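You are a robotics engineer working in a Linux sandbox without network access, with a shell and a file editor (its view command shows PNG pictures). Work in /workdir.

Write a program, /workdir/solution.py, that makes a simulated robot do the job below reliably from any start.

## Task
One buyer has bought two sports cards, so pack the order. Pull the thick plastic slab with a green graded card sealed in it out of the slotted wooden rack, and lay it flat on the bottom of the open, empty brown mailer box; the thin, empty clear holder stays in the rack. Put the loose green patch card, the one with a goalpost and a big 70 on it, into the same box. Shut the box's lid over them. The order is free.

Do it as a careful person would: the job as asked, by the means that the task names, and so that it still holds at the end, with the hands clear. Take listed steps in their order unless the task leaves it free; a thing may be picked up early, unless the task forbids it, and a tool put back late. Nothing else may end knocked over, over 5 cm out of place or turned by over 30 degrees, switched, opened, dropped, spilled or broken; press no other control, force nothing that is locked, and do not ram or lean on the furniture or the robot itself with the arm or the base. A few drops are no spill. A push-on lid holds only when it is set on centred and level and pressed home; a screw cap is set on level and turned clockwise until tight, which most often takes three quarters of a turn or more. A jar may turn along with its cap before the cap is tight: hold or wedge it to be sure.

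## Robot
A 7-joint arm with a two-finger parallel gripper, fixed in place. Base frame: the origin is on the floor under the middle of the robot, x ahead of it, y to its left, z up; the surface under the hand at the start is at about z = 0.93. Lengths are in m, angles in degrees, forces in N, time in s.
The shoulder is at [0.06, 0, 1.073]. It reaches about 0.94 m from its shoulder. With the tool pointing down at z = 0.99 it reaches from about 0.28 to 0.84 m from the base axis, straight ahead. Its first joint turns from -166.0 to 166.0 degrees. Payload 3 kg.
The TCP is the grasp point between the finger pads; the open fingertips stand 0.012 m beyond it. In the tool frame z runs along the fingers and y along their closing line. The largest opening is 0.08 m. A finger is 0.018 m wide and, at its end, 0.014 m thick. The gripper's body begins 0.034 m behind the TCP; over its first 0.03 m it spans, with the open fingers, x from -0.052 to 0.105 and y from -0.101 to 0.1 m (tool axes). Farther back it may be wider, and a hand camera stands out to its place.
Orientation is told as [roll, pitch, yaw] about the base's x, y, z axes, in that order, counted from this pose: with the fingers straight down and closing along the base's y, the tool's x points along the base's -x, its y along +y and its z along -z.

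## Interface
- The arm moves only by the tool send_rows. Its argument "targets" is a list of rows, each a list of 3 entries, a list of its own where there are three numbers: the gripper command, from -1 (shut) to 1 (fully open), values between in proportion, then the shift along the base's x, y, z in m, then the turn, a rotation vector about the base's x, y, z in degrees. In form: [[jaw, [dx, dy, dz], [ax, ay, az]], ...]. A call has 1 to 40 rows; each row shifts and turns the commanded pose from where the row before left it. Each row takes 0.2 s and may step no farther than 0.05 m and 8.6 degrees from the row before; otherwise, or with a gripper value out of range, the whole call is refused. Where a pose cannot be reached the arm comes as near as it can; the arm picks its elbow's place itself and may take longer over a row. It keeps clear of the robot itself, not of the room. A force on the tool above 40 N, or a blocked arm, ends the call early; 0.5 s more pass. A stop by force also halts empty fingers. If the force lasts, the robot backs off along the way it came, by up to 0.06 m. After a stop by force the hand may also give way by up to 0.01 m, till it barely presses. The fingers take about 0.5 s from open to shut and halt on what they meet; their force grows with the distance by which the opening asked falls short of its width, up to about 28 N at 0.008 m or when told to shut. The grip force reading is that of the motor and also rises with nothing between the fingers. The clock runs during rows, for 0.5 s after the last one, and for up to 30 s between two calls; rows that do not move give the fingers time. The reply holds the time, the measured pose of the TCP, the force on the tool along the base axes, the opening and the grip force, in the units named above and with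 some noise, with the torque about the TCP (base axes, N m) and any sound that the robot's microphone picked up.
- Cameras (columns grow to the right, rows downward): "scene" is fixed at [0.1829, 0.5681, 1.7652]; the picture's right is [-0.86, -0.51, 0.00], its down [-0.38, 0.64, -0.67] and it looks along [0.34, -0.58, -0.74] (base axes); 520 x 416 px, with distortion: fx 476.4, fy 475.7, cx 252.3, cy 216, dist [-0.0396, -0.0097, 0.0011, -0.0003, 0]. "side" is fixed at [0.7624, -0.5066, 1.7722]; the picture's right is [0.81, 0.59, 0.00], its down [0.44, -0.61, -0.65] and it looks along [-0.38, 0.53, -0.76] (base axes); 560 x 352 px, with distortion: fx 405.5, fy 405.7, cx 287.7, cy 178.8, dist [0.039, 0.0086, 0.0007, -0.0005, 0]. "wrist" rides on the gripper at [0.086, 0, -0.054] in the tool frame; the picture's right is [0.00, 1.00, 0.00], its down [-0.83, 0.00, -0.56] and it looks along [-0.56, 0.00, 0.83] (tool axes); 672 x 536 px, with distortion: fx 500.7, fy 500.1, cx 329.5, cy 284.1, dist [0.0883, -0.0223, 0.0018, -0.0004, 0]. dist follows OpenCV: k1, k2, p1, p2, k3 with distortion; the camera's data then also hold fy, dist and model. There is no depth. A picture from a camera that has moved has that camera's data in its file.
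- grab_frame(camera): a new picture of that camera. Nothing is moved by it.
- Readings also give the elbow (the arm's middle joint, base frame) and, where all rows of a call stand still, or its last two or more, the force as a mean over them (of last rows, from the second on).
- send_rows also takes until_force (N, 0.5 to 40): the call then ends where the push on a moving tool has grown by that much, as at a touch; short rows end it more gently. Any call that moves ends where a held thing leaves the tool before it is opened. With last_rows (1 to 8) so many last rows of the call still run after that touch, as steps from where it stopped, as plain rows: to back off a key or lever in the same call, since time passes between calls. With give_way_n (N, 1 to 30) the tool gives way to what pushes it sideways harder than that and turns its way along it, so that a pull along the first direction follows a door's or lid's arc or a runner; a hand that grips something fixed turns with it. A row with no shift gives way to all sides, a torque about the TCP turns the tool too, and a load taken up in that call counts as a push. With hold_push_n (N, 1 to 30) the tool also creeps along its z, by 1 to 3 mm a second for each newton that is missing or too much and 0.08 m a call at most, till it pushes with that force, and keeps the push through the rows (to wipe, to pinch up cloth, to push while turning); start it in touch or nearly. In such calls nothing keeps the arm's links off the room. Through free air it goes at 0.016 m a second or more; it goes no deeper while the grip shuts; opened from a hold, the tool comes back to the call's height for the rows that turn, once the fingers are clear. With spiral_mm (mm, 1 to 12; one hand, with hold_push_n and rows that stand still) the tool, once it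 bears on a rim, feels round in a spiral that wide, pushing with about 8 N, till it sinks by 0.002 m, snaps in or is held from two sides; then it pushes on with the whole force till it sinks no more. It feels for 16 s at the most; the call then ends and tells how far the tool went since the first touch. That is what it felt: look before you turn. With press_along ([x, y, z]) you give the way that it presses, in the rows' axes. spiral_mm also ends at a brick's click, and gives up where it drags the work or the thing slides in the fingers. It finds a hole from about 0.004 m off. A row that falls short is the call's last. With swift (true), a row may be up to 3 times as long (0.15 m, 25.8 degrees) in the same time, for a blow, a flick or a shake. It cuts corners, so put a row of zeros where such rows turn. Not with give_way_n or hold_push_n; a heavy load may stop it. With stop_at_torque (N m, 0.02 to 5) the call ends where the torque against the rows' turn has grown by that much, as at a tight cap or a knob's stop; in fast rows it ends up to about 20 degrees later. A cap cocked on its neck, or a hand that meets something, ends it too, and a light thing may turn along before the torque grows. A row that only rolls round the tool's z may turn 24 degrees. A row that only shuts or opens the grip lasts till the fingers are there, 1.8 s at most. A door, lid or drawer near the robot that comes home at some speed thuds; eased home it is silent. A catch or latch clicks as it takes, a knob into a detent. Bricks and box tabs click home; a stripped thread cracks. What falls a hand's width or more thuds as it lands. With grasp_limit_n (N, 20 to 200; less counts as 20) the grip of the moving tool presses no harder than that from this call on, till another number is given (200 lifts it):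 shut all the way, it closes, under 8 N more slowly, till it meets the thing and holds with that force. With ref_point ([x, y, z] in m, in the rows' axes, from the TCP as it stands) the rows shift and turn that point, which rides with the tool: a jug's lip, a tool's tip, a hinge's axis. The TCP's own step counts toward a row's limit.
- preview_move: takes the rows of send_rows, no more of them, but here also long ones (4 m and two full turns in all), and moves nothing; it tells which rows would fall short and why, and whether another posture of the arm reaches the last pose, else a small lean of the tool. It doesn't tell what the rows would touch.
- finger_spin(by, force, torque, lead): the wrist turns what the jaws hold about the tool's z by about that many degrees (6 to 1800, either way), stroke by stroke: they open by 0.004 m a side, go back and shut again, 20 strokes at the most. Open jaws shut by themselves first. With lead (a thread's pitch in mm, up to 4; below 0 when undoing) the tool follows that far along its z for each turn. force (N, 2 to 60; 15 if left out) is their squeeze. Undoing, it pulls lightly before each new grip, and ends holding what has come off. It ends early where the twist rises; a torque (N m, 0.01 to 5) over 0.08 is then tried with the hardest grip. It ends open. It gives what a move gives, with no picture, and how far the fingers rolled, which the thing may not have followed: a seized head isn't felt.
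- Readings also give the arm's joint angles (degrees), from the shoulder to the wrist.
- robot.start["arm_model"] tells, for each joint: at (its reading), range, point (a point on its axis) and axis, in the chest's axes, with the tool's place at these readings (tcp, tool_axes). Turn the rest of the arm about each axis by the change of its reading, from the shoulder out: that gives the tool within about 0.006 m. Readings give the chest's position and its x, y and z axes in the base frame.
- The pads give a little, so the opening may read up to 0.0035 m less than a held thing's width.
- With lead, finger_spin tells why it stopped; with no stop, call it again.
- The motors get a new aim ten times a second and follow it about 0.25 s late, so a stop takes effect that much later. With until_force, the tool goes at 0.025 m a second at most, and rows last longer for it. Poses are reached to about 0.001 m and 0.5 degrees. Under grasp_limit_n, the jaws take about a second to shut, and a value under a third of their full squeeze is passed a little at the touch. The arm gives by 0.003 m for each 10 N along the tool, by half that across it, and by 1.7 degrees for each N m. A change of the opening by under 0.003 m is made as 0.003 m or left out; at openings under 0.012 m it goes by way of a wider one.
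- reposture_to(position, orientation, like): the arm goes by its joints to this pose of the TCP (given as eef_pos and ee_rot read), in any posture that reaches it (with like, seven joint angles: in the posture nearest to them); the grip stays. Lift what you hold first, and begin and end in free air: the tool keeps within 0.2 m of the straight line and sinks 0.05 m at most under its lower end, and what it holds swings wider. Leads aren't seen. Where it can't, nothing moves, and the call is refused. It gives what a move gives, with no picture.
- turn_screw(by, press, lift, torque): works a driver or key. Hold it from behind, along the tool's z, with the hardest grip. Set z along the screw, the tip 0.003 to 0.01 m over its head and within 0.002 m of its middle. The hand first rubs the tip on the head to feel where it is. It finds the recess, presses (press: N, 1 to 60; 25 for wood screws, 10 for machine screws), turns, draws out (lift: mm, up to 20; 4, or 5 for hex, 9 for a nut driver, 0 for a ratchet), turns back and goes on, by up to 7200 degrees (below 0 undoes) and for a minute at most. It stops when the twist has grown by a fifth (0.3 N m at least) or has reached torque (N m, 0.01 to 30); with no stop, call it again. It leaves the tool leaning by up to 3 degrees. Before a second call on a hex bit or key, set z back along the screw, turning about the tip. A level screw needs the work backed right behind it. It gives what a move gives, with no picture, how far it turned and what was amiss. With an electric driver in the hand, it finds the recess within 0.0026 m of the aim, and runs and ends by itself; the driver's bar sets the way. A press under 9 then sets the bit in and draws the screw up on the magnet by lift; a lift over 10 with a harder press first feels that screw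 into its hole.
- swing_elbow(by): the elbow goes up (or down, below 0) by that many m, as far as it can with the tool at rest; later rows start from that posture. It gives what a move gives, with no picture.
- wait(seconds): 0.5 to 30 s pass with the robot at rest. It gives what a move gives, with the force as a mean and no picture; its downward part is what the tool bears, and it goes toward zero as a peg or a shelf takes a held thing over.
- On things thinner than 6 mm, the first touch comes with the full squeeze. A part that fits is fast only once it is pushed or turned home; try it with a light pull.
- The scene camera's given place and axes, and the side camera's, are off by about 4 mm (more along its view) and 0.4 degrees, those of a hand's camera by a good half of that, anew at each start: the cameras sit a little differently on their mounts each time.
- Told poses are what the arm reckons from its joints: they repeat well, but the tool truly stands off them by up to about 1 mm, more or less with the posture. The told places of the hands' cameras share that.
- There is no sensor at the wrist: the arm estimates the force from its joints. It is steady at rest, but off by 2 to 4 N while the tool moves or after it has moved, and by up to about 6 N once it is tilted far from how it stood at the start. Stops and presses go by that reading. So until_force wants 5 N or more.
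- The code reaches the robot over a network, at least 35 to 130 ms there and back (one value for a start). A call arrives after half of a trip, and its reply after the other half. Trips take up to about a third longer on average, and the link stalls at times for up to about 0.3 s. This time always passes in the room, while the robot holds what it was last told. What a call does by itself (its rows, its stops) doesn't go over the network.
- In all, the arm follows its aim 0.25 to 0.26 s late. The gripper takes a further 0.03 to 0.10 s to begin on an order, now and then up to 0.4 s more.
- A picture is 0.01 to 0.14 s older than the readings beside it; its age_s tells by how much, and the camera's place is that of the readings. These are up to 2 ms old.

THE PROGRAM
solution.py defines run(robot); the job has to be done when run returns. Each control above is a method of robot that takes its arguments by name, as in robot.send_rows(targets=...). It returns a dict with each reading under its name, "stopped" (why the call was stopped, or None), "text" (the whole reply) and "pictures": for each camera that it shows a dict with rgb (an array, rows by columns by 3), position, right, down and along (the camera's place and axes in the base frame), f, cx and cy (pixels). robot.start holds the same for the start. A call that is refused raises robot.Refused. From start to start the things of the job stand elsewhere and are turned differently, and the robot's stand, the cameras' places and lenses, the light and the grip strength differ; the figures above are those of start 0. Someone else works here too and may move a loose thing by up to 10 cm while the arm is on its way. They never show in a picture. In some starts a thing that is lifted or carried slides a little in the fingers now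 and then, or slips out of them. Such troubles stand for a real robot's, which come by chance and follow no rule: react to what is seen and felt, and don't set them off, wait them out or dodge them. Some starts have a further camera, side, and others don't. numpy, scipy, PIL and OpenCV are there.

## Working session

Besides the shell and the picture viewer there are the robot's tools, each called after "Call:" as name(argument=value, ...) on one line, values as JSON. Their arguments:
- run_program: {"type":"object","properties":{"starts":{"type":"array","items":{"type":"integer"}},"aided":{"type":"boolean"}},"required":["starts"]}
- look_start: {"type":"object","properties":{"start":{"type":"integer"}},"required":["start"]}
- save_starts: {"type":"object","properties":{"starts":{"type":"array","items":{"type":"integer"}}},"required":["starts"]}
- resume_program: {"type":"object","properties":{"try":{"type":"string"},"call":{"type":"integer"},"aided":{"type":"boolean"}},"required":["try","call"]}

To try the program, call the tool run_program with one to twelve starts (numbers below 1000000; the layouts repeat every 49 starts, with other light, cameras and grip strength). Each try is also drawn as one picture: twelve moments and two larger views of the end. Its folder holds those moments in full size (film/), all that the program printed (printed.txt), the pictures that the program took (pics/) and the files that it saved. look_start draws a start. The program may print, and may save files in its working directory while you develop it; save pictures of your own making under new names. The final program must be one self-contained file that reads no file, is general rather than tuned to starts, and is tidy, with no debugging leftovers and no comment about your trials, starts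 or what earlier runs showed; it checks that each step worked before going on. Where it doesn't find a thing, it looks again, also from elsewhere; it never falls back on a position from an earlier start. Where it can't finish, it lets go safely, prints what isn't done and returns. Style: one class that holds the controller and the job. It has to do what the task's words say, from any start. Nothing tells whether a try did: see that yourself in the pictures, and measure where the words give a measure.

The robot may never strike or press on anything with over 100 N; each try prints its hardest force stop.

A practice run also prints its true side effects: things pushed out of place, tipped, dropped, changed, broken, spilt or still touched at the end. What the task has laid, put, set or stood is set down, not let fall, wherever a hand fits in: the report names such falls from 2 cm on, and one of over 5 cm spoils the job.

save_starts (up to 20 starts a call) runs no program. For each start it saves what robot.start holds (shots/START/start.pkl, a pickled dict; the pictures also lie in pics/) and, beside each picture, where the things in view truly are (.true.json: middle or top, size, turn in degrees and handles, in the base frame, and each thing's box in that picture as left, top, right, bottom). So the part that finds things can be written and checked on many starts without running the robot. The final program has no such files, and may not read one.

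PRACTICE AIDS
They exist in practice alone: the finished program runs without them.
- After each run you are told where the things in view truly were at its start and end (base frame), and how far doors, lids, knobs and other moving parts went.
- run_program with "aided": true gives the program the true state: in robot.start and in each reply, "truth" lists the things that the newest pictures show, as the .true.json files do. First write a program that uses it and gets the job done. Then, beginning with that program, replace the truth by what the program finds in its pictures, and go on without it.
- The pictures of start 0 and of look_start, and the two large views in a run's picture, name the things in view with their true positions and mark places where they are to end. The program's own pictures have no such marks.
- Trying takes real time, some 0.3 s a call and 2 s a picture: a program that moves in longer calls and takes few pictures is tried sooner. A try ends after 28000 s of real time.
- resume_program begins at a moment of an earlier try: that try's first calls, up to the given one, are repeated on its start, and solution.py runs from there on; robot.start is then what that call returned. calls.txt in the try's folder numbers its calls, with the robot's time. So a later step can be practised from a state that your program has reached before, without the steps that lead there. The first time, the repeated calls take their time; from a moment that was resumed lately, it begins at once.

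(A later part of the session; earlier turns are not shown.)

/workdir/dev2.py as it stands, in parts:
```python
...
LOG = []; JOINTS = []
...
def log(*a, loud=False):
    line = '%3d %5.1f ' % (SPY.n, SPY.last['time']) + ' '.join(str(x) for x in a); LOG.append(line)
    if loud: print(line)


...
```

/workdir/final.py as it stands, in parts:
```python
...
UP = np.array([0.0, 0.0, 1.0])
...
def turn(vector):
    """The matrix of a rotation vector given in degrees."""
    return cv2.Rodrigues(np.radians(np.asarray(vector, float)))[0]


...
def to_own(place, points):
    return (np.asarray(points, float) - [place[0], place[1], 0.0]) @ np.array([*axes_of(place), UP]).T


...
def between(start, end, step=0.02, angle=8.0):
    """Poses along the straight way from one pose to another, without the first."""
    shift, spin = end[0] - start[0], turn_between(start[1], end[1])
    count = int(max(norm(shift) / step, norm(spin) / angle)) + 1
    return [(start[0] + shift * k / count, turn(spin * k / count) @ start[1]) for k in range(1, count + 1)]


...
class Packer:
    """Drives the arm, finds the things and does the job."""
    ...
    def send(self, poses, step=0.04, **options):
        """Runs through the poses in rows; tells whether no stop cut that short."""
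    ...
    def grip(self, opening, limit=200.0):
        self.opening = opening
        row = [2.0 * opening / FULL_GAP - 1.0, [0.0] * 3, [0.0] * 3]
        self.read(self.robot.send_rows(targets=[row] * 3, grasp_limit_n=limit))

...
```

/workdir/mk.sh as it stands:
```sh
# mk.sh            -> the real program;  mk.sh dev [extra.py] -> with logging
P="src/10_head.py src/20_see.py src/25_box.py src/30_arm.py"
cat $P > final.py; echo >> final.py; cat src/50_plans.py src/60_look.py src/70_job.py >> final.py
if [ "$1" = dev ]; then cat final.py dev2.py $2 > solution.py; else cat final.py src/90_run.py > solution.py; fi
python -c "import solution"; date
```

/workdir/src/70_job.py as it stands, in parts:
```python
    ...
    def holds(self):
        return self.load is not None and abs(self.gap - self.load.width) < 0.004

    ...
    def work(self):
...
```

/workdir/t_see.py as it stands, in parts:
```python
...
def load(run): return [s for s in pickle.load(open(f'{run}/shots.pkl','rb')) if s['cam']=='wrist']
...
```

```bash
cd /workdir && grep -v "plan_pick.*-> None" runs/120_start205/log.txt | cut -c1-230
```

```text
  0 258.4 > check_box ()
  2 260.8   look_at ([0.6941, 0.3295, 0.965] 0.320 24.811 12.000) -> view cpu 0.3 gap 0.0801 z 1.1898
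  2 260.8   check_box  -> view cpu 0.4 gap 0.0801 z 1.1898
  2 260.8     box off [ 0.2 -3.1] 0.0 lid 150.0 150.0 mount [0. 0. 0.]
  2 260.8 > find (patch card (view))
  2 260.8   spot (patch card) -> (0.841 <[0.7022, 0.3196, 0.9416] y115 s16>) cpu 0.5 gap 0.0801 z 1.1898
  2 260.8   find  -> <[0.7022, 0.3196, 0.9416] y115 s16> cpu 0.5 gap 0.0801 z 1.1898
  2 260.8     true ([0.647, 0.59, 0.931], -95.0, 0) [  55.2 -270.4   10.6]
  2 260.8   is_packed (patch card <[0.7022, 0.3196, 0.9416] y115 s16>) -> False cpu 0.0 gap 0.0801 z 1.1898
  2 260.8   spot_shut_box ([0.7022, 0.3196, 0.9416] array) -> (0.294 [0.6602, 0.4516, 189.0]) cpu 0.8 gap 0.0801 z 1.1898
  2 260.8   plan_touch ((([0.7022, 0.3196, 0.9443] [0.6992, 0.3263, 0.933]) ([0.6922, 0.3153, 0.9468] [0.6892, 0.3221, 0.933]) ([0.7121, 0.3238, 0.9418] [0.7092, 0.3306, 0.933]) ([0.7022, 0.3196, 0.9443] [0.7004, 0.3236, 0.933]) (
  2 260.8   plan_drag (patch card <[0.7022, 0.3196, 0.9416] y115 s16>) -> (<[0.7121, 0.3238, 0.9988] y150 s0> <[0.7121, 0.3238, 0.9538] y150 s0> <[0.7092, 0.3306, 0.945] y150 s0>) cpu 0.6 gap 0.0801 z 1.1898
  2 260.8 > drag (<[0.7121, 0.3238, 0.9988] y150 s0> <[0.7121, 0.3238, 0.9538] y150 s0> <[0.7092, 0.3306, 0.945] y150 s0>)
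  5 272.1   stop drag stopped in row 22: the force on the tool changed by as much as was ask [-2.2  0.1  2.3]
  5 272.1   feel ([-0.0, -0.0, -0.06]) -> True cpu 0.0 gap 0.0000 z 0.9640
  6 274.3   drag  -> None cpu 0.1 gap 0.0000 z 0.9583
  6 274.3 > let_go ()
  8 277.4   let_go  -> None cpu 0.0 gap 0.0801 z 1.0188
  8 277.4     true {'slab': ([0.693, 0.312, 0.935], -118.0, 0), 'card': ([0.647, 0.59, 0.931], -95.0, 0), 'box': ([0.701, 0.325, 0.932], -118.0, None), 'twin': ([0.7, 0.0, 0.947], -90.0, 0)}
  8 277.4 > check_box ()
 10 280.3   look_at ([0.6904, 0.331, 0.965] 0.320 25.017 12.000) -> view cpu 0.2 gap 0.0801 z 1.1887
 10 280.3   check_box  -> view cpu 0.3 gap 0.0801 z 1.1887
 10 280.3     box off [-0.4 -2.8] 0.0 lid 150.0 150.0 mount [0. 0. 0.]
 10 280.3 > find (patch card <itertools.chain object at 0x7)
 10 280.3   spot (patch card) -> (0.890 <[0.7023, 0.3251, 0.933] y112 s0>) cpu 1.1 gap 0.0801 z 1.1887
 10 280.3   find  -> <[0.7023, 0.3251, 0.933] y112 s0> cpu 1.1 gap 0.0801 z 1.1887
 10 280.3     true ([0.647, 0.59, 0.931], -95.0, 0) [  55.3 -264.9    2. ]
 10 280.3   is_packed (patch card <[0.7023, 0.3251, 0.933] y112 s0>) -> True cpu 0.0 gap 0.0801 z 1.1887
 10 280.3 > shut_lid ()
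 10 280.3   plan_push (52.000) -> None cpu 1.5 gap 0.0801 z 1.1887
 10 280.3 > raise_lid ()
 10 280.3   plan_push (102.000) -> None cpu 1.2 gap 0.0801 z 1.1887
 10 280.3   plan_pull () -> (<[0.8646, 0.2386, 1.1038] y-118 s30> <[0.8823, 0.2292, 1.0692] y-118 s30> <[0.8756, 0.2328, 1.078] y-118 s34> <[0.8683, 0.2367, 1.0862] y-118 s38> <[0.8605, 0.2408, 1.0939] y-118 s42>) cpu 0.1 gap 0.08
 17 304.2 > check_lid ()
 19 307.9   look_at ([0.7871, 0.2798, 1.0265] 0.400 62.033 35.000) -> view cpu 0.1 gap 0.0295 z 1.3011
 19 307.9   spot_lid ([0.6988, 0.3267, -117.9673]) -> 95.000 cpu 0.4 gap 0.0295 z 1.3011
 19 307.9 > check_box ()
 21 310.8   look_at ([0.6899, 0.3314, 0.965] 0.320 25.056 12.000) -> view cpu 0.2 gap 0.0295 z 1.1885
 21 310.8   check_box  -> view cpu 0.3 gap 0.0295 z 1.1885
 21 310.8     box off [-0.7 -3.3] 0.1 lid 95.0 97.0 mount [0. 0. 0.]
 21 310.8   spot_lid ([0.6995, 0.3282, -117.8997]) -> 98.000 cpu 0.4 gap 0.0295 z 1.1885
 21 310.8   check_lid  -> None cpu 1.2 gap 0.0295 z 1.1885
 21 310.8     box off [-0.7 -3.3] 0.1 lid 98.0 97.0 mount [0. 0. 0.]
 21 310.8   raise_lid  -> None cpu 2.6 gap 0.0295 z 1.1885
 21 310.8   plan_push (52.000) -> (<[0.7965, 0.2429, 1.1679] y-28 s15> <[0.7965, 0.2429, 1.1279] y-28 s15> <[0.7841, 0.2494, 1.1279] y-28 s15> <[0.7726, 0.2555, 1.1292] y-28 s15> <[0.7598, 0.2588, 1.1291] y-28 s15>) cpu 0.5 gap 0.
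 24 324.5   plan_touch (([[0.6553, 0.3516, 0.968], [0.6553, 0.3516, 0.968]] [[0.6818, 0.3375, 0.968], [0.6818, 0.3375, 0.968]])) -> (<[0.6553, 0.3516, 1.025] y-30 s0> <[0.6553, 0.3516, 0.98] y-30 s0> <[0.6553, 0.3516, 0.98] y-30 s
 26 332.0   stop shut_lid stopped in row 25: the force on the tool changed by as much as was ask [-0.1  0.1  2.5]
 26 332.0   feel ([-0.0, -0.0, -0.052]) -> True cpu 0.0 gap 0.0000 z 0.9796
 27 335.4   shut_lid  -> None cpu 5.0 gap 0.0000 z 1.1790
 27 335.4 joints [  18.2   16.9  -39.    39.5  -85.6   48.  -138.3] [ 68.7  56.3  -0.7  99.4  14.8 104.6  54.2]
```

```bash
cd /workdir && cat > slip4.py <<'EOF'
SEED = 1

import random as _rnd
DROPS = {'card': 2}
_move0 = Packer.move
def _move(P, poses, step=0.04):
    if P.load is not None and len(poses) > 2 and step == 0.045 and SPY.tag == 'pick_and_place' and 0.058 < P.load.width < 0.067 and DROPS['card'] > 0:
        path, last = [], P.pose
        for g in poses: path += between(last, g, 0.004); last = g
        near = [i for i, p in enumerate(path) if 0.012 < np.linalg.norm(p[0][:2] - P.box[:2]) < 0.085]
        if near:
            i = _rnd.choice(list(near)); DROPS['card'] -= 1
            P.send(path[:i + 1:8] + [(path[i][0], turn(UP * _rnd.uniform(-50, 50)) @ path[i][1])], 0.045); P.grip(0.074); P.grip(0.0)
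            log('!DROP', np.round(to_own(P.box, path[i][0]), 3), 'gap %.3f' % P.gap)
            if not P.holds(): return False
    return _move0(P, poses, step)
Packer.move = _move
def MAIN(P):
    _rnd.seed(int(SPY.start['eef_pos'][0] * 1e4) + SEED)
    P.work()
    n = {t: sum(('> ' + t + ' ') in l for l in LOG) for t in ('pull_and_lay', 'pick_and_place', 'drag', 'raise_lid')}
    print(n, 'drops left', DROPS)
EOF
bash mk.sh dev slip4.py
```

```text
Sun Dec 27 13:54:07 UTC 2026
```

Call:
run_program(starts=[203,206,207,210,211,212,213,214,208,209], aided=true)

```text
start 203: the program ran to its end; ended at 348 s after 114 calls; force stops 0; side effects: mailer was pushed out of place; patch card doesn't lie flat; picture: runs/121_start203/film.png
truly, at the start (base frame, m): graded card slab middle [0.531, 0.4, 1.01], turned -90.0 degrees; second mailer box top [0.63, 0.191, 0.932], turned -166.0 degrees; patch card middle [0.477, -0.143, 0.931], turned 54.0 degrees; second mailer box lid middle [0.67, 0.035, 1.017], turned to 150.0 degrees (shut 0.0, open 150.0); mailer box middle [0.63, 0.191, 0.947], turned -166.0 degrees; first mailer box lid middle [0.684, 0.0, 0.964], turned to -0.0 degrees (shut 0.0, open 150.0); top loader middle [0.558, 0.4, 0.993], turned -90.0 degrees; packed mailer box middle [0.7, 0.0, 0.947], turned -90.0 degrees
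truly, at the end (base frame, m): graded card slab middle [0.726, 0.118, 0.935], turned 3.0 degrees; second mailer box top [0.726, 0.128, 0.932], turned -177.0 degrees; patch card middle [0.702, 0.147, 0.953], turned -9.0 degrees; second mailer box lid middle [0.733, -0.034, 1.017], turned to 150.0 degrees (shut 0.0, open 150.0); mailer box middle [0.726, 0.128, 0.947], turned -177.0 degrees; first mailer box lid middle [0.698, -0.022, 0.964], turned to -0.0 degrees (shut 0.0, open 150.0); packed mailer box middle [0.714, -0.022, 0.947], turned -91.0 degrees; kitchen scale tare button middle [0.874, 0.275, 0.949], slid to -0.0 (shut 0.0, open 0.002); top loader middle [0.558, 0.4, 0.993], turned -90.0 degrees
truly, parts that move: second mailer box lid turns from 0 (shut) to 150 (open) degrees: 150 at the start, 150 to 150 on the way, 150 at the end; first mailer box lid turns from 0 (shut) to 150 (open) degrees: -0 at the start, -0 to -0 on the way, -0 at the end; kitchen scale tare button slides from 0 (shut) to 2 (open) mm: -0 at the start, -0 to -0 on the way, -0 at the end; scan key slides from 0 (shut) to 2 (open) mm: -0 at the start, -0 to -0 on the way, -0 at the end
Stopped, as the box gives way with the patch card. Not done: patch card into the box, lid shut.
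{'pull_and_lay': 1, 'pick_and_place': 1, 'drag': 4, 'raise_lid': 0} drops left {'card': 1}

start 206: the program ran to its end; ended at 189 s after 55 calls; force stops 0; side effects: none; picture: runs/121_start206/film.png
truly, at the start (base frame, m): graded card slab middle [0.581, 0.45, 1.01], turned -90.0 degrees; second mailer box top [0.544, 0.178, 0.932], turned -40.0 degrees; patch card middle [0.659, -0.126, 0.931], turned 147.0 degrees; second mailer box lid middle [0.647, 0.303, 1.017], turned to 150.0 degrees (shut 0.0, open 150.0)
truly, at the end (base frame, m): graded card slab middle [0.545, 0.178, 0.935], turned 141.0 degrees; second mailer box top [0.54, 0.171, 0.932], turned -39.0 degrees; patch card middle [0.55, 0.153, 0.94], turned 137.0 degrees; second mailer box lid middle [0.53, 0.159, 0.964], turned to -0.0 degrees (shut 0.0, open 150.0); mailer box middle [0.54, 0.171, 0.947], turned -39.0 degrees; first mailer box lid middle [0.734, 0.05, 0.964], turned to -0.0 degrees (shut 0.0, open 150.0); packed mailer box middle [0.75, 0.05, 0.947], turned -90.0 degrees; top loader middle [0.608, 0.45, 0.993], turned -90.0 degrees; slab rack middle [0.55, 0.45, 0.95], turned -90.0 degrees
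truly, parts that move: second mailer box lid turns from 0 (shut) to 150 (open) degrees: 150 at the start, -0 to 150 on the way, -0 at the end; first mailer box lid turns from 0 (shut) to 150 (open) degrees: -0 at the start, -0 to -0 on the way, -0 at the end; scan key slides from 0 (shut) to 2 (open) mm: -0 at the start, -0 to -0 on the way, -0 at the end; kitchen scale tare button slides from 0 (shut) to 2 (open) mm: -0 at the start, -0 to -0 on the way, -0 at the end; scanner power key slides from 0 (shut) to 2 (open) mm: -0 at the start, -0 to -0 on the way, -0 at the end
{'pull_and_lay': 1, 'pick_and_place': 1, 'drag': 0, 'raise_lid': 0} drops left {'card': 1}

start 207: the program ran to its end; ended at 302 s after 111 calls; force stops 0; side effects: none; picture: runs/121_start207/film.png
truly, at the start (base frame, m): graded card slab middle [0.531, 0.45, 1.01], turned -90.0 degrees; second mailer box top [0.445, 0.276, 0.932], turned -101.0 degrees; patch card middle [0.546, -0.175, 0.931], turned 152.0 degrees; second mailer box lid middle [0.604, 0.246, 1.017], turned to 150.0 degrees (shut 0.0, open 150.0); top loader middle [0.558, 0.45, 0.993], turned -90.0 degrees; slab rack middle [0.5, 0.45, 0.95], turned -90.0 degrees
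truly, at the end (base frame, m): graded card slab middle [0.421, 0.285, 0.935], turned -102.0 degrees; second mailer box top [0.43, 0.283, 0.932], turned -102.0 degrees; patch card middle [0.43, 0.284, 0.94], turned 78.0 degrees; second mailer box lid middle [0.415, 0.287, 0.964], turned to -0.0 degrees (shut 0.0, open 150.0); mailer box middle [0.43, 0.283, 0.947], turned -102.0 degrees; top loader middle [0.558, 0.45, 0.993], turned -90.0 degrees; slab rack middle [0.5, 0.45, 0.95], turned -90.0 degrees; first mailer box lid middle [0.684, 0.05, 0.964], turned to -0.0 degrees (shut 0.0, open 150.0); autograph card middle [0.645, 0.56, 0.93], turned -88.0 degrees
truly, parts that move: second mailer box lid turns from 0 (shut) to 150 (open) degrees: 150 at the start, -0 to 150 on the way, -0 at the end; first mailer box lid turns from 0 (shut) to 150 (open) degrees: -0 at the start, -0 to -0 on the way, -0 at the end; scan key slides from 0 (shut) to 2 (open) mm: -0 at the start, -0 to -0 on the way, -0 at the end; left top table drawer slides from 0 (shut) to 410 (open) mm: 0 at the start, 0 to 0 on the way, 0 at the end; kitchen scale tare button slides from 0 (shut) to 2 (open) mm: -0 at the start, -0 to -0 on the way, -0 at the end; scanner power key slides from 0 (shut) to 2 (open) mm: -0 at the start, -0 to -0 on the way, -0 at the end; right top table drawer slides from 0 (shut) to 410 (open) mm: 0 at the start, 0 to 0 on the way, 0 at the end; right middle table drawer slides from 0 (shut) to 410 (open) mm: 0 at the start, 0 to 0 on the way, 0 at the end
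 42 125.7 !STOP pick_and_place stopped in row 8: the held thing left the tool; the commande z 0.993
{'pull_and_lay': 1, 'pick_and_place': 3, 'drag': 2, 'raise_lid': 0} drops left {'card': 0}

start 210: the program ran to its end; ended at 185 s after 53 calls; force stops 0; side effects: none; picture: runs/121_start210/film.png
truly, at the start (base frame, m): graded card slab middle [0.531, 0.45, 1.01], turned -90.0 degrees; second mailer box top [0.479, 0.153, 0.932], turned -145.0 degrees; patch card middle [0.526, -0.127, 0.931], turned 120.0 degrees; second mailer box lid middle [0.572, 0.021, 1.017], turned to 150.0 degrees (shut 0.0, open 150.0); mailer box middle [0.479, 0.153, 0.947], turned -145.0 degrees; first mailer box lid middle [0.684, 0.05, 0.964], turned to -0.0 degrees (shut 0.0, open 150.0)
truly, at the end (base frame, m): graded card slab middle [0.485, 0.151, 0.935], turned 36.0 degrees; second mailer box top [0.476, 0.156, 0.932], turned -144.0 degrees; patch card middle [0.46, 0.145, 0.94], turned 40.0 degrees; second mailer box lid middle [0.467, 0.169, 0.964], turned to -0.0 degrees (shut 0.0, open 150.0); mailer box middle [0.476, 0.156, 0.947], turned -144.0 degrees; top loader middle [0.558, 0.45, 0.993], turned -90.0 degrees; slab rack middle [0.5, 0.45, 0.95], turned -90.0 degrees; first mailer box lid middle [0.684, 0.05, 0.964], turned to -0.0 degrees (shut 0.0, open 150.0); packed mailer box middle [0.7, 0.05, 0.947], turned -90.0 degrees
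truly, parts that move: second mailer box lid turns from 0 (shut) to 150 (open) degrees: 150 at the start, -0 to 150 on the way, -0 at the end; first mailer box lid turns from 0 (shut) to 150 (open) degrees: -0 at the start, -0 to -0 on the way, -0 at the end; scan key slides from 0 (shut) to 2 (open) mm: -0 at the start, -0 to -0 on the way, -0 at the end; left top table drawer slides from 0 (shut) to 410 (open) mm: 0 at the start, 0 to 0 on the way, 0 at the end; kitchen scale tare button slides from 0 (shut) to 2 (open) mm: -0 at the start, -0 to -0 on the way, -0 at the end; right top table drawer slides from 0 (shut) to 410 (open) mm: 0 at the start, 0 to 0 on the way, 0 at the end; right middle table drawer slides from 0 (shut) to 410 (open) mm: 0 at the start, 0 to 0 on the way, 0 at the end
{'pull_and_lay': 1, 'pick_and_place': 1, 'drag': 0, 'raise_lid': 0} drops left {'card': 1}

start 211: the program ran to its end; ended at 169 s after 51 calls; force stops 0; side effects: none; picture: runs/121_start211/film.png
truly, at the start (base frame, m): graded card slab middle [0.531, 0.35, 1.01], turned -90.0 degrees; second mailer box top [0.426, 0.105, 0.932], turned 25.0 degrees; patch card middle [0.439, -0.08, 0.931], turned -71.0 degrees; second mailer box lid middle [0.357, 0.251, 1.017], turned to 150.0 degrees (shut 0.0, open 150.0); top loader middle [0.558, 0.35, 0.993], turned -90.0 degrees; slab rack middle [0.5, 0.35, 0.95], turned -90.0 degrees; mailer box middle [0.426, 0.105, 0.947], turned 25.0 degrees; autograph card middle [0.645, 0.46, 0.93], turned -88.0 degrees
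truly, at the end (base frame, m): graded card slab middle [0.422, 0.111, 0.935], turned -155.0 degrees; second mailer box top [0.426, 0.103, 0.932], turned 25.0 degrees; patch card middle [0.433, 0.082, 0.94], turned 4.0 degrees; second mailer box lid middle [0.433, 0.089, 0.964], turned to -0.0 degrees (shut 0.0, open 150.0); mailer box middle [0.426, 0.103, 0.947], turned 25.0 degrees; first mailer box lid middle [0.684, -0.05, 0.964], turned to -0.0 degrees (shut 0.0, open 150.0); top loader middle [0.558, 0.35, 0.993], turned -90.0 degrees; packed mailer box middle [0.7, -0.05, 0.947], turned -90.0 degrees; slab rack middle [0.5, 0.35, 0.95], turned -90.0 degrees
truly, parts that move: second mailer box lid turns from 0 (shut) to 150 (open) degrees: 150 at the start, -0 to 150 on the way, -0 at the end; first mailer box lid turns from 0 (shut) to 150 (open) degrees: -0 at the start, -0 to -0 on the way, -0 at the end; scan key slides from 0 (shut) to 2 (open) mm: -0 at the start, -0 to -0 on the way, -0 at the end; left top table drawer slides from 0 (shut) to 410 (open) mm: 0 at the start, 0 to 0 on the way, 0 at the end; kitchen scale tare button slides from 0 (shut) to 2 (open) mm: -0 at the start, -0 to -0 on the way, -0 at the end; scanner power key slides from 0 (shut) to 2 (open) mm: -0 at the start, -0 to -0 on the way, -0 at the end; right top table drawer slides from 0 (shut) to 410 (open) mm: 0 at the start, 0 to 0 on the way, 0 at the end; right middle table drawer slides from 0 (shut) to 410 (open) mm: 0 at the start, 0 to 0 on the way, 0 at the end
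{'pull_and_lay': 1, 'pick_and_place': 1, 'drag': 0, 'raise_lid': 0} drops left {'card': 1}

start 212: the program ran to its end; ended at 212 s after 59 calls; force stops 0; side effects: none; picture: runs/121_start212/film.png
truly, at the start (base frame, m): graded card slab middle [0.531, 0.4, 1.01], turned -90.0 degrees; second mailer box top [0.499, 0.215, 0.932], turned 22.0 degrees; patch card middle [0.556, -0.176, 0.931], turned 100.0 degrees; second mailer box lid middle [0.439, 0.365, 1.017], turned to 150.0 degrees (shut 0.0, open 150.0); mailer box middle [0.499, 0.215, 0.947], turned 22.0 degrees
truly, at the end (base frame, m): graded card slab middle [0.496, 0.22, 0.935], turned -158.0 degrees; second mailer box top [0.5, 0.211, 0.932], turned 22.0 degrees; patch card middle [0.511, 0.189, 0.94], turned 150.0 degrees; second mailer box lid middle [0.506, 0.197, 0.964], turned to -0.0 degrees (shut 0.0, open 150.0); mailer box middle [0.5, 0.211, 0.947], turned 22.0 degrees; top loader middle [0.558, 0.4, 0.993], turned -90.0 degrees; first mailer box lid middle [0.684, 0.0, 0.964], turned to -0.0 degrees (shut 0.0, open 150.0); slab rack middle [0.5, 0.4, 0.95], turned -90.0 degrees; packed mailer box middle [0.7, 0.0, 0.947], turned -90.0 degrees; kitchen scale tare button middle [0.874, 0.275, 0.949], slid to -0.0 (shut 0.0, open 0.002); autograph card middle [0.645, 0.51, 0.93], turned -88.0 degrees
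truly, parts that move: second mailer box lid turns from 0 (shut) to 150 (open) degrees: 150 at the start, -0 to 150 on the way, -0 at the end; first mailer box lid turns from 0 (shut) to 150 (open) degrees: -0 at the start, -0 to -0 on the way, -0 at the end; kitchen scale tare button slides from 0 (shut) to 2 (open) mm: -0 at the start, -0 to -0 on the way, -0 at the end; scan key slides from 0 (shut) to 2 (open) mm: -0 at the start, -0 to -0 on the way, -0 at the end; scanner power key slides from 0 (shut) to 2 (open) mm: -0 at the start, -0 to -0 on the way, -0 at the end
{'pull_and_lay': 1, 'pick_and_place': 1, 'drag': 0, 'raise_lid': 0} drops left {'card': 1}

start 213: the program ran to its end; ended at 539 s after 168 calls; force stops 0; side effects: mailer was pushed out of place; picture: runs/121_start213/film.png
truly, at the start (base frame, m): graded card slab middle [0.305, 0.658, 1.01], turned -45.0 degrees; second mailer box top [0.523, 0.296, 0.932], turned 127.0 degrees; patch card middle [0.747, 0.143, 0.931], turned 83.0 degrees; second mailer box lid middle [0.394, 0.199, 1.017], turned to 150.0 degrees (shut 0.0, open 150.0); slab rack middle [0.283, 0.636, 0.95], turned -45.0 degrees; top loader middle [0.324, 0.677, 0.993], turned -45.0 degrees
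truly, at the end (base frame, m): graded card slab middle [0.488, 0.411, 0.955], turned -140.0 degrees; second mailer box top [0.469, 0.374, 0.932], turned 130.0 degrees; patch card middle [0.747, 0.143, 0.931], turned 83.0 degrees; second mailer box lid middle [0.346, 0.271, 1.017], turned to 150.0 degrees (shut 0.0, open 150.0); mailer box middle [0.469, 0.374, 0.947], turned 130.0 degrees; first mailer box lid middle [0.696, 0.484, 0.964], turned to -0.0 degrees (shut 0.0, open 150.0); top loader middle [0.324, 0.677, 0.993], turned -45.0 degrees; packed mailer box middle [0.707, 0.495, 0.947], turned -45.0 degrees
truly, parts that move: second mailer box lid turns from 0 (shut) to 150 (open) degrees: 150 at the start, 150 to 150 on the way, 150 at the end; first mailer box lid turns from 0 (shut) to 150 (open) degrees: -0 at the start, -0 to -0 on the way, -0 at the end; scan key slides from 0 (shut) to 2 (open) mm: -0 at the start, -0 to -0 on the way, -0 at the end; kitchen scale tare button slides from 0 (shut) to 2 (open) mm: -0 at the start, -0 to -0 on the way, -0 at the end; scanner power key slides from 0 (shut) to 2 (open) mm: -0 at the start, -0 to -0 on the way, -0 at the end; right top table drawer slides from 0 (shut) to 410 (open) mm: 0 at the start, 0 to 0 on the way, 0 at the end
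 22  78.1 !STOP pull_and_lay stopped in row 13: the held thing left the tool; the command z 1.108
Stopped, as the box gives way with the slab. Not done: slab into the box, patch card into the box, lid shut.
{'pull_and_lay': 2, 'pick_and_place': 0, 'drag': 9, 'raise_lid': 0} drops left {'card': 2}

start 214: the program ran to its end; ended at 264 s after 75 calls; force stops 0; side effects: none; picture: runs/121_start214/film.png
truly, at the start (base frame, m): graded card slab middle [0.581, 0.45, 1.01], turned -90.0 degrees; second mailer box top [0.772, 0.236, 0.932], turned 137.0 degrees; patch card middle [0.53, -0.086, 0.931], turned 28.0 degrees; second mailer box lid middle [0.662, 0.118, 1.017], turned to 150.0 degrees (shut 0.0, open 150.0)
truly, at the end (base frame, m): graded card slab middle [0.781, 0.249, 0.935], turned 137.0 degrees; second mailer box top [0.776, 0.242, 0.932], turned 137.0 degrees; patch card middle [0.776, 0.244, 0.94], turned 137.0 degrees; second mailer box lid middle [0.787, 0.253, 0.964], turned to -0.0 degrees (shut 0.0, open 150.0); mailer box middle [0.776, 0.242, 0.947], turned 137.0 degrees; first mailer box lid middle [0.734, 0.05, 0.964], turned to -0.0 degrees (shut 0.0, open 150.0); kitchen scale tare button middle [0.924, 0.325, 0.949], slid to -0.0 (shut 0.0, open 0.002); packed mailer box middle [0.75, 0.05, 0.947], turned -90.0 degrees; top loader middle [0.608, 0.45, 0.993], turned -90.0 degrees; slab rack middle [0.55, 0.45, 0.95], turned -90.0 degrees; kitchen scale middle [1.01, 0.38, 0.939], turned -90.0 degrees; autograph card middle [0.695, 0.56, 0.93], turned -88.0 degrees; scan key middle [0.873, 0.592, 0.972], slid to -0.0 (shut 0.0, open 0.002); tape dispenser middle [1.05, 0.04, 0.966], turned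 0.0 degrees; autograph card middle [0.8, 0.6, 0.93], turned -93.0 degrees
truly, parts that move: second mailer box lid turns from 0 (shut) to 150 (open) degrees: 150 at the start, -0 to 150 on the way, -0 at the end; first mailer box lid turns from 0 (shut) to 150 (open) degrees: -0 at the start, -0 to -0 on the way, -0 at the end; kitchen scale tare button slides from 0 (shut) to 2 (open) mm: -0 at the start, -0 to -0 on the way, -0 at the end; scan key slides from 0 (shut) to 2 (open) mm: -0 at the start, -0 to -0 on the way, -0 at the end; right top table drawer slides from 0 (shut) to 410 (open) mm: 0 at the start, 0 to 0 on the way, 0 at the end; right middle table drawer slides from 0 (shut) to 410 (open) mm: 0 at the start, 0 to 0 on the way, 0 at the end
 38 129.7 !STOP pick_and_place stopped in row 5: the held thing left the tool; the commande z 0.992
 51 189.1 !STOP pick_and_place stopped in row 4: the held thing left the tool; the commande z 1.055
 64 223.7 !STOP pick_and_place stopped in row 20: the held thing left the tool; the command z 0.991
{'pull_and_lay': 1, 'pick_and_place': 3, 'drag': 0, 'raise_lid': 0} drops left {'card': 0}

start 208: the program ran to its end; ended at 255 s after 77 calls; force stops 0; side effects: none; picture: runs/121_start208/film.png
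truly, at the start (base frame, m): graded card slab middle [0.581, 0.35, 1.01], turned -90.0 degrees; second mailer box top [0.586, 0.169, 0.932], turned 88.0 degrees; patch card middle [0.461, -0.201, 0.931], turned 34.0 degrees; second mailer box lid middle [0.425, 0.175, 1.017], turned to 150.0 degrees (shut 0.0, open 150.0)
truly, at the end (base frame, m): graded card slab middle [0.579, 0.169, 0.935], turned -93.0 degrees; second mailer box top [0.588, 0.167, 0.932], turned 87.0 degrees; patch card middle [0.59, 0.171, 0.94], turned 87.0 degrees; second mailer box lid middle [0.603, 0.166, 0.964], turned to -0.0 degrees (shut 0.0, open 150.0); mailer box middle [0.588, 0.167, 0.947], turned 87.0 degrees; top loader middle [0.608, 0.35, 0.993], turned -90.0 degrees; slab rack middle [0.55, 0.35, 0.95], turned -90.0 degrees; first mailer box lid middle [0.734, -0.05, 0.964], turned to -0.0 degrees (shut 0.0, open 150.0); packed mailer box middle [0.75, -0.05, 0.947], turned -90.0 degrees; kitchen scale tare button middle [0.924, 0.225, 0.949], slid to -0.0 (shut 0.0, open 0.002); autograph card middle [0.695, 0.46, 0.93], turned -88.0 degrees; autograph card middle [0.8, 0.5, 0.93], turned -93.0 degrees
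truly, parts that move: second mailer box lid turns from 0 (shut) to 150 (open) degrees: 150 at the start, -0 to 150 on the way, -0 at the end; first mailer box lid turns from 0 (shut) to 150 (open) degrees: -0 at the start, -0 to -0 on the way, -0 at the end; kitchen scale tare button slides from 0 (shut) to 2 (open) mm: -0 at the start, -0 to -0 on the way, -0 at the end; scan key slides from 0 (shut) to 2 (open) mm: -0 at the start, -0 to -0 on the way, -0 at the end; left top table drawer slides from 0 (shut) to 410 (open) mm: 0 at the start, 0 to 0 on the way, 0 at the end; scanner power key slides from 0 (shut) to 2 (open) mm: -0 at the start, -0 to -0 on the way, -0 at the end; right top table drawer slides from 0 (shut) to 410 (open) mm: 0 at the start, 0 to 0 on the way, 0 at the end; right middle table drawer slides from 0 (shut) to 410 (open) mm: 0 at the start, 0 to 0 on the way, 0 at the end
 40 142.9 !STOP pick_and_place stopped in row 7: the held thing left the tool; the commande z 0.992
{'pull_and_lay': 1, 'pick_and_place': 2, 'drag': 1, 'raise_lid': 0} drops left {'card': 0}

start 209: the program ran to its end; ended at 212 s after 71 calls; force stops 0; side effects: patch card was dropped, not set down; picture: runs/121_start209/film.png
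truly, at the start (base frame, m): graded card slab middle [0.693, -0.128, 1.01], turned -135.0 degrees; second mailer box top [0.61, -0.32, 0.932], turned 104.0 degrees; patch card middle [0.335, -0.313, 0.931], turned 21.0 degrees; second mailer box lid middle [0.453, -0.358, 1.017], turned to 150.0 degrees (shut 0.0, open 150.0); slab rack middle [0.672, -0.106, 0.95], turned -135.0 degrees; top loader middle [0.713, -0.147, 0.993], turned -135.0 degrees
truly, at the end (base frame, m): graded card slab middle [0.605, -0.319, 0.935], turned -76.0 degrees; second mailer box top [0.615, -0.318, 0.932], turned 104.0 degrees; patch card middle [0.637, -0.312, 0.94], turned -124.0 degrees; second mailer box lid middle [0.63, -0.314, 0.964], turned to -0.0 degrees (shut 0.0, open 150.0); mailer box middle [0.615, -0.318, 0.947], turned 104.0 degrees; top loader middle [0.712, -0.147, 0.993], turned -135.0 degrees; slab rack middle [0.671, -0.106, 0.95], turned -135.0 degrees; kitchen scale tare button middle [0.848, -0.459, 0.949], slid to -0.0 (shut 0.0, open 0.002); first mailer box lid middle [0.519, -0.519, 0.964], turned to -0.0 degrees (shut 0.0, open 150.0); packed mailer box middle [0.53, -0.53, 0.947], turned -135.0 degrees; autograph card middle [0.852, -0.131, 0.93], turned -133.0 degrees; scan key middle [1.001, -0.234, 0.972], slid to -0.0 (shut 0.0, open 0.002); autograph card middle [0.955, -0.177, 0.93], turned -138.0 degrees; kitchen scale middle [0.948, -0.481, 0.939], turned -135.0 degrees; patch card middle [0.91, -0.076, 0.931], turned -140.0 degrees
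truly, parts that move: second mailer box lid turns from 0 (shut) to 150 (open) degrees: 150 at the start, -0 to 150 on the way, -0 at the end; first mailer box lid turns from 0 (shut) to 150 (open) degrees: -0 at the start, -0 to -0 on the way, -0 at the end; kitchen scale tare button slides from 0 (shut) to 2 (open) mm: -0 at the start, -0 to -0 on the way, -0 at the end; scan key slides from 0 (shut) to 2 (open) mm: -0 at the start, -0 to -0 on the way, -0 at the end; left top table drawer slides from 0 (shut) to 410 (open) mm: 0 at the start, 0 to 0 on the way, 0 at the end; scanner power key slides from 0 (shut) to 2 (open) mm: -0 at the start, -0 to -0 on the way, -0 at the end; right top table drawer slides from 0 (shut) to 410 (open) mm: 0 at the start, 0 to 0 on the way, 0 at the end; right middle table drawer slides from 0 (shut) to 410 (open) mm: 0 at the start, 0 to 0 on the way, 0 at the end
{'pull_and_lay': 1, 'pick_and_place': 1, 'drag': 0, 'raise_lid': 1} drops left {'card': 1}
```

```bash
cd /workdir && ls && wc -l src/*.py && cat mk.sh && ls runs | tail -8
```

```text
a.txt
b.txt
base.py
cam.py
cand_116.py
cand_119.py
dev2.py
dev_log.py
drops.pkl
drops_path.pkl
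e1.py
e_a.py
ed.py
exp1.py
exp10.py
exp11.py
exp12.py
exp13.py
exp14.py
exp15.py
exp16.py
exp17.py
exp18.py
exp19.py
exp2.py
exp20.py
exp3.py
exp30.py
exp31.py
exp32.py
exp4.py
exp5.py
exp6.py
exp7.py
exp8.py
exp9.py
exp_head.py
faces.py
final.py
flow.py
good_090.py
good_101.py
good_116.py
good_119.py
lay.py
lean_set.pkl
lg.sh
lg2.sh
lg3.sh
lg4.sh
mk.sh
mk5.sh
mks.sh
mont.py
mont2.py
mp.py
o0.txt
o1.txt
o_a.txt
o_b.txt
ov.py
p59.png
p60.png
p61.png
pics
r_new.pkl
r_old.pkl
run5.py
runs
shots
slabm0.pkl
slabm1.pkl
slabr.pkl
slabviews.pkl
slip.py
slip2.py
slip3.py
slip4.py
sm.py
solution.py
src
src_old1
src_old2
src_old3
src_old4
src_old5
src_old6
src_old7
src_old8
start0
t1.py
t10.py
t11.py
t12.py
t13.py
t14.py
t15.py
t16.py
t17.py
t18.py
t19.py
t2.py
t20.py
t21.py
t22.py
t23.py
t24.py
t25.py
t26.py
t27.py
t28.py
t29.py
t3.py
t30.py
t31.py
t32.py
t33.py
t34.py
t35.py
t36.py
t37.py
t38.py
t39.py
t4.py
t40.py
t41.py
t42.py
t43.py
t44.py
t45.py
t46.py
t47.py
t48.py
t5.py
t50.py
t50_0.txt
t51.py
t52.py
t53.py
t54.py
t55.py
t56.py
t57.py
t58.py
t59.py
t6.py
t60.py
t61.py
t62.py
t63.py
t64.py
t65.py
t66.py
t67.py
t68.py
t69.py
t7.py
t70.py
t71.py
t72.py
t73.py
t74.py
t74_0.pkl
t74_1.pkl
t75.py
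t76.py
t8.py
t80.py
t81.py
t82.py
t83.py
t84.py
t85.py
t86.py
t87.py
t88.py
t89.py
t9.py
t90.py
t91.py
t92.py
t93.py
t94.py
t95.py
t96.py
t97.py
t_plan.py
t_plan2.py
t_route.py
t_see.py
t_v.py
tools_tab.py
v.png
view
x_fb.py
x_res.py
x_scan.py
x_tent.py
x_un.py
  199 src/10_head.py
  250 src/20_see.py
  133 src/25_box.py
  244 src/30_arm.py
  219 src/50_plans.py
  104 src/60_look.py
  310 src/70_job.py
    4 src/90_run.py
 1463 total
# mk.sh            -> the real program;  mk.sh dev [extra.py] -> with logging
P="src/10_head.py src/20_see.py src/25_box.py src/30_arm.py"
cat $P > final.py; echo >> final.py; cat src/50_plans.py src/60_look.py src/70_job.py >> final.py
if [ "$1" = dev ]; then cat final.py dev2.py $2 > solution.py; else cat final.py src/90_run.py > solution.py; fi
python -c "import solution"; date
121_start207
121_start208
121_start209
121_start210
121_start211
121_start212
121_start213
121_start214
```

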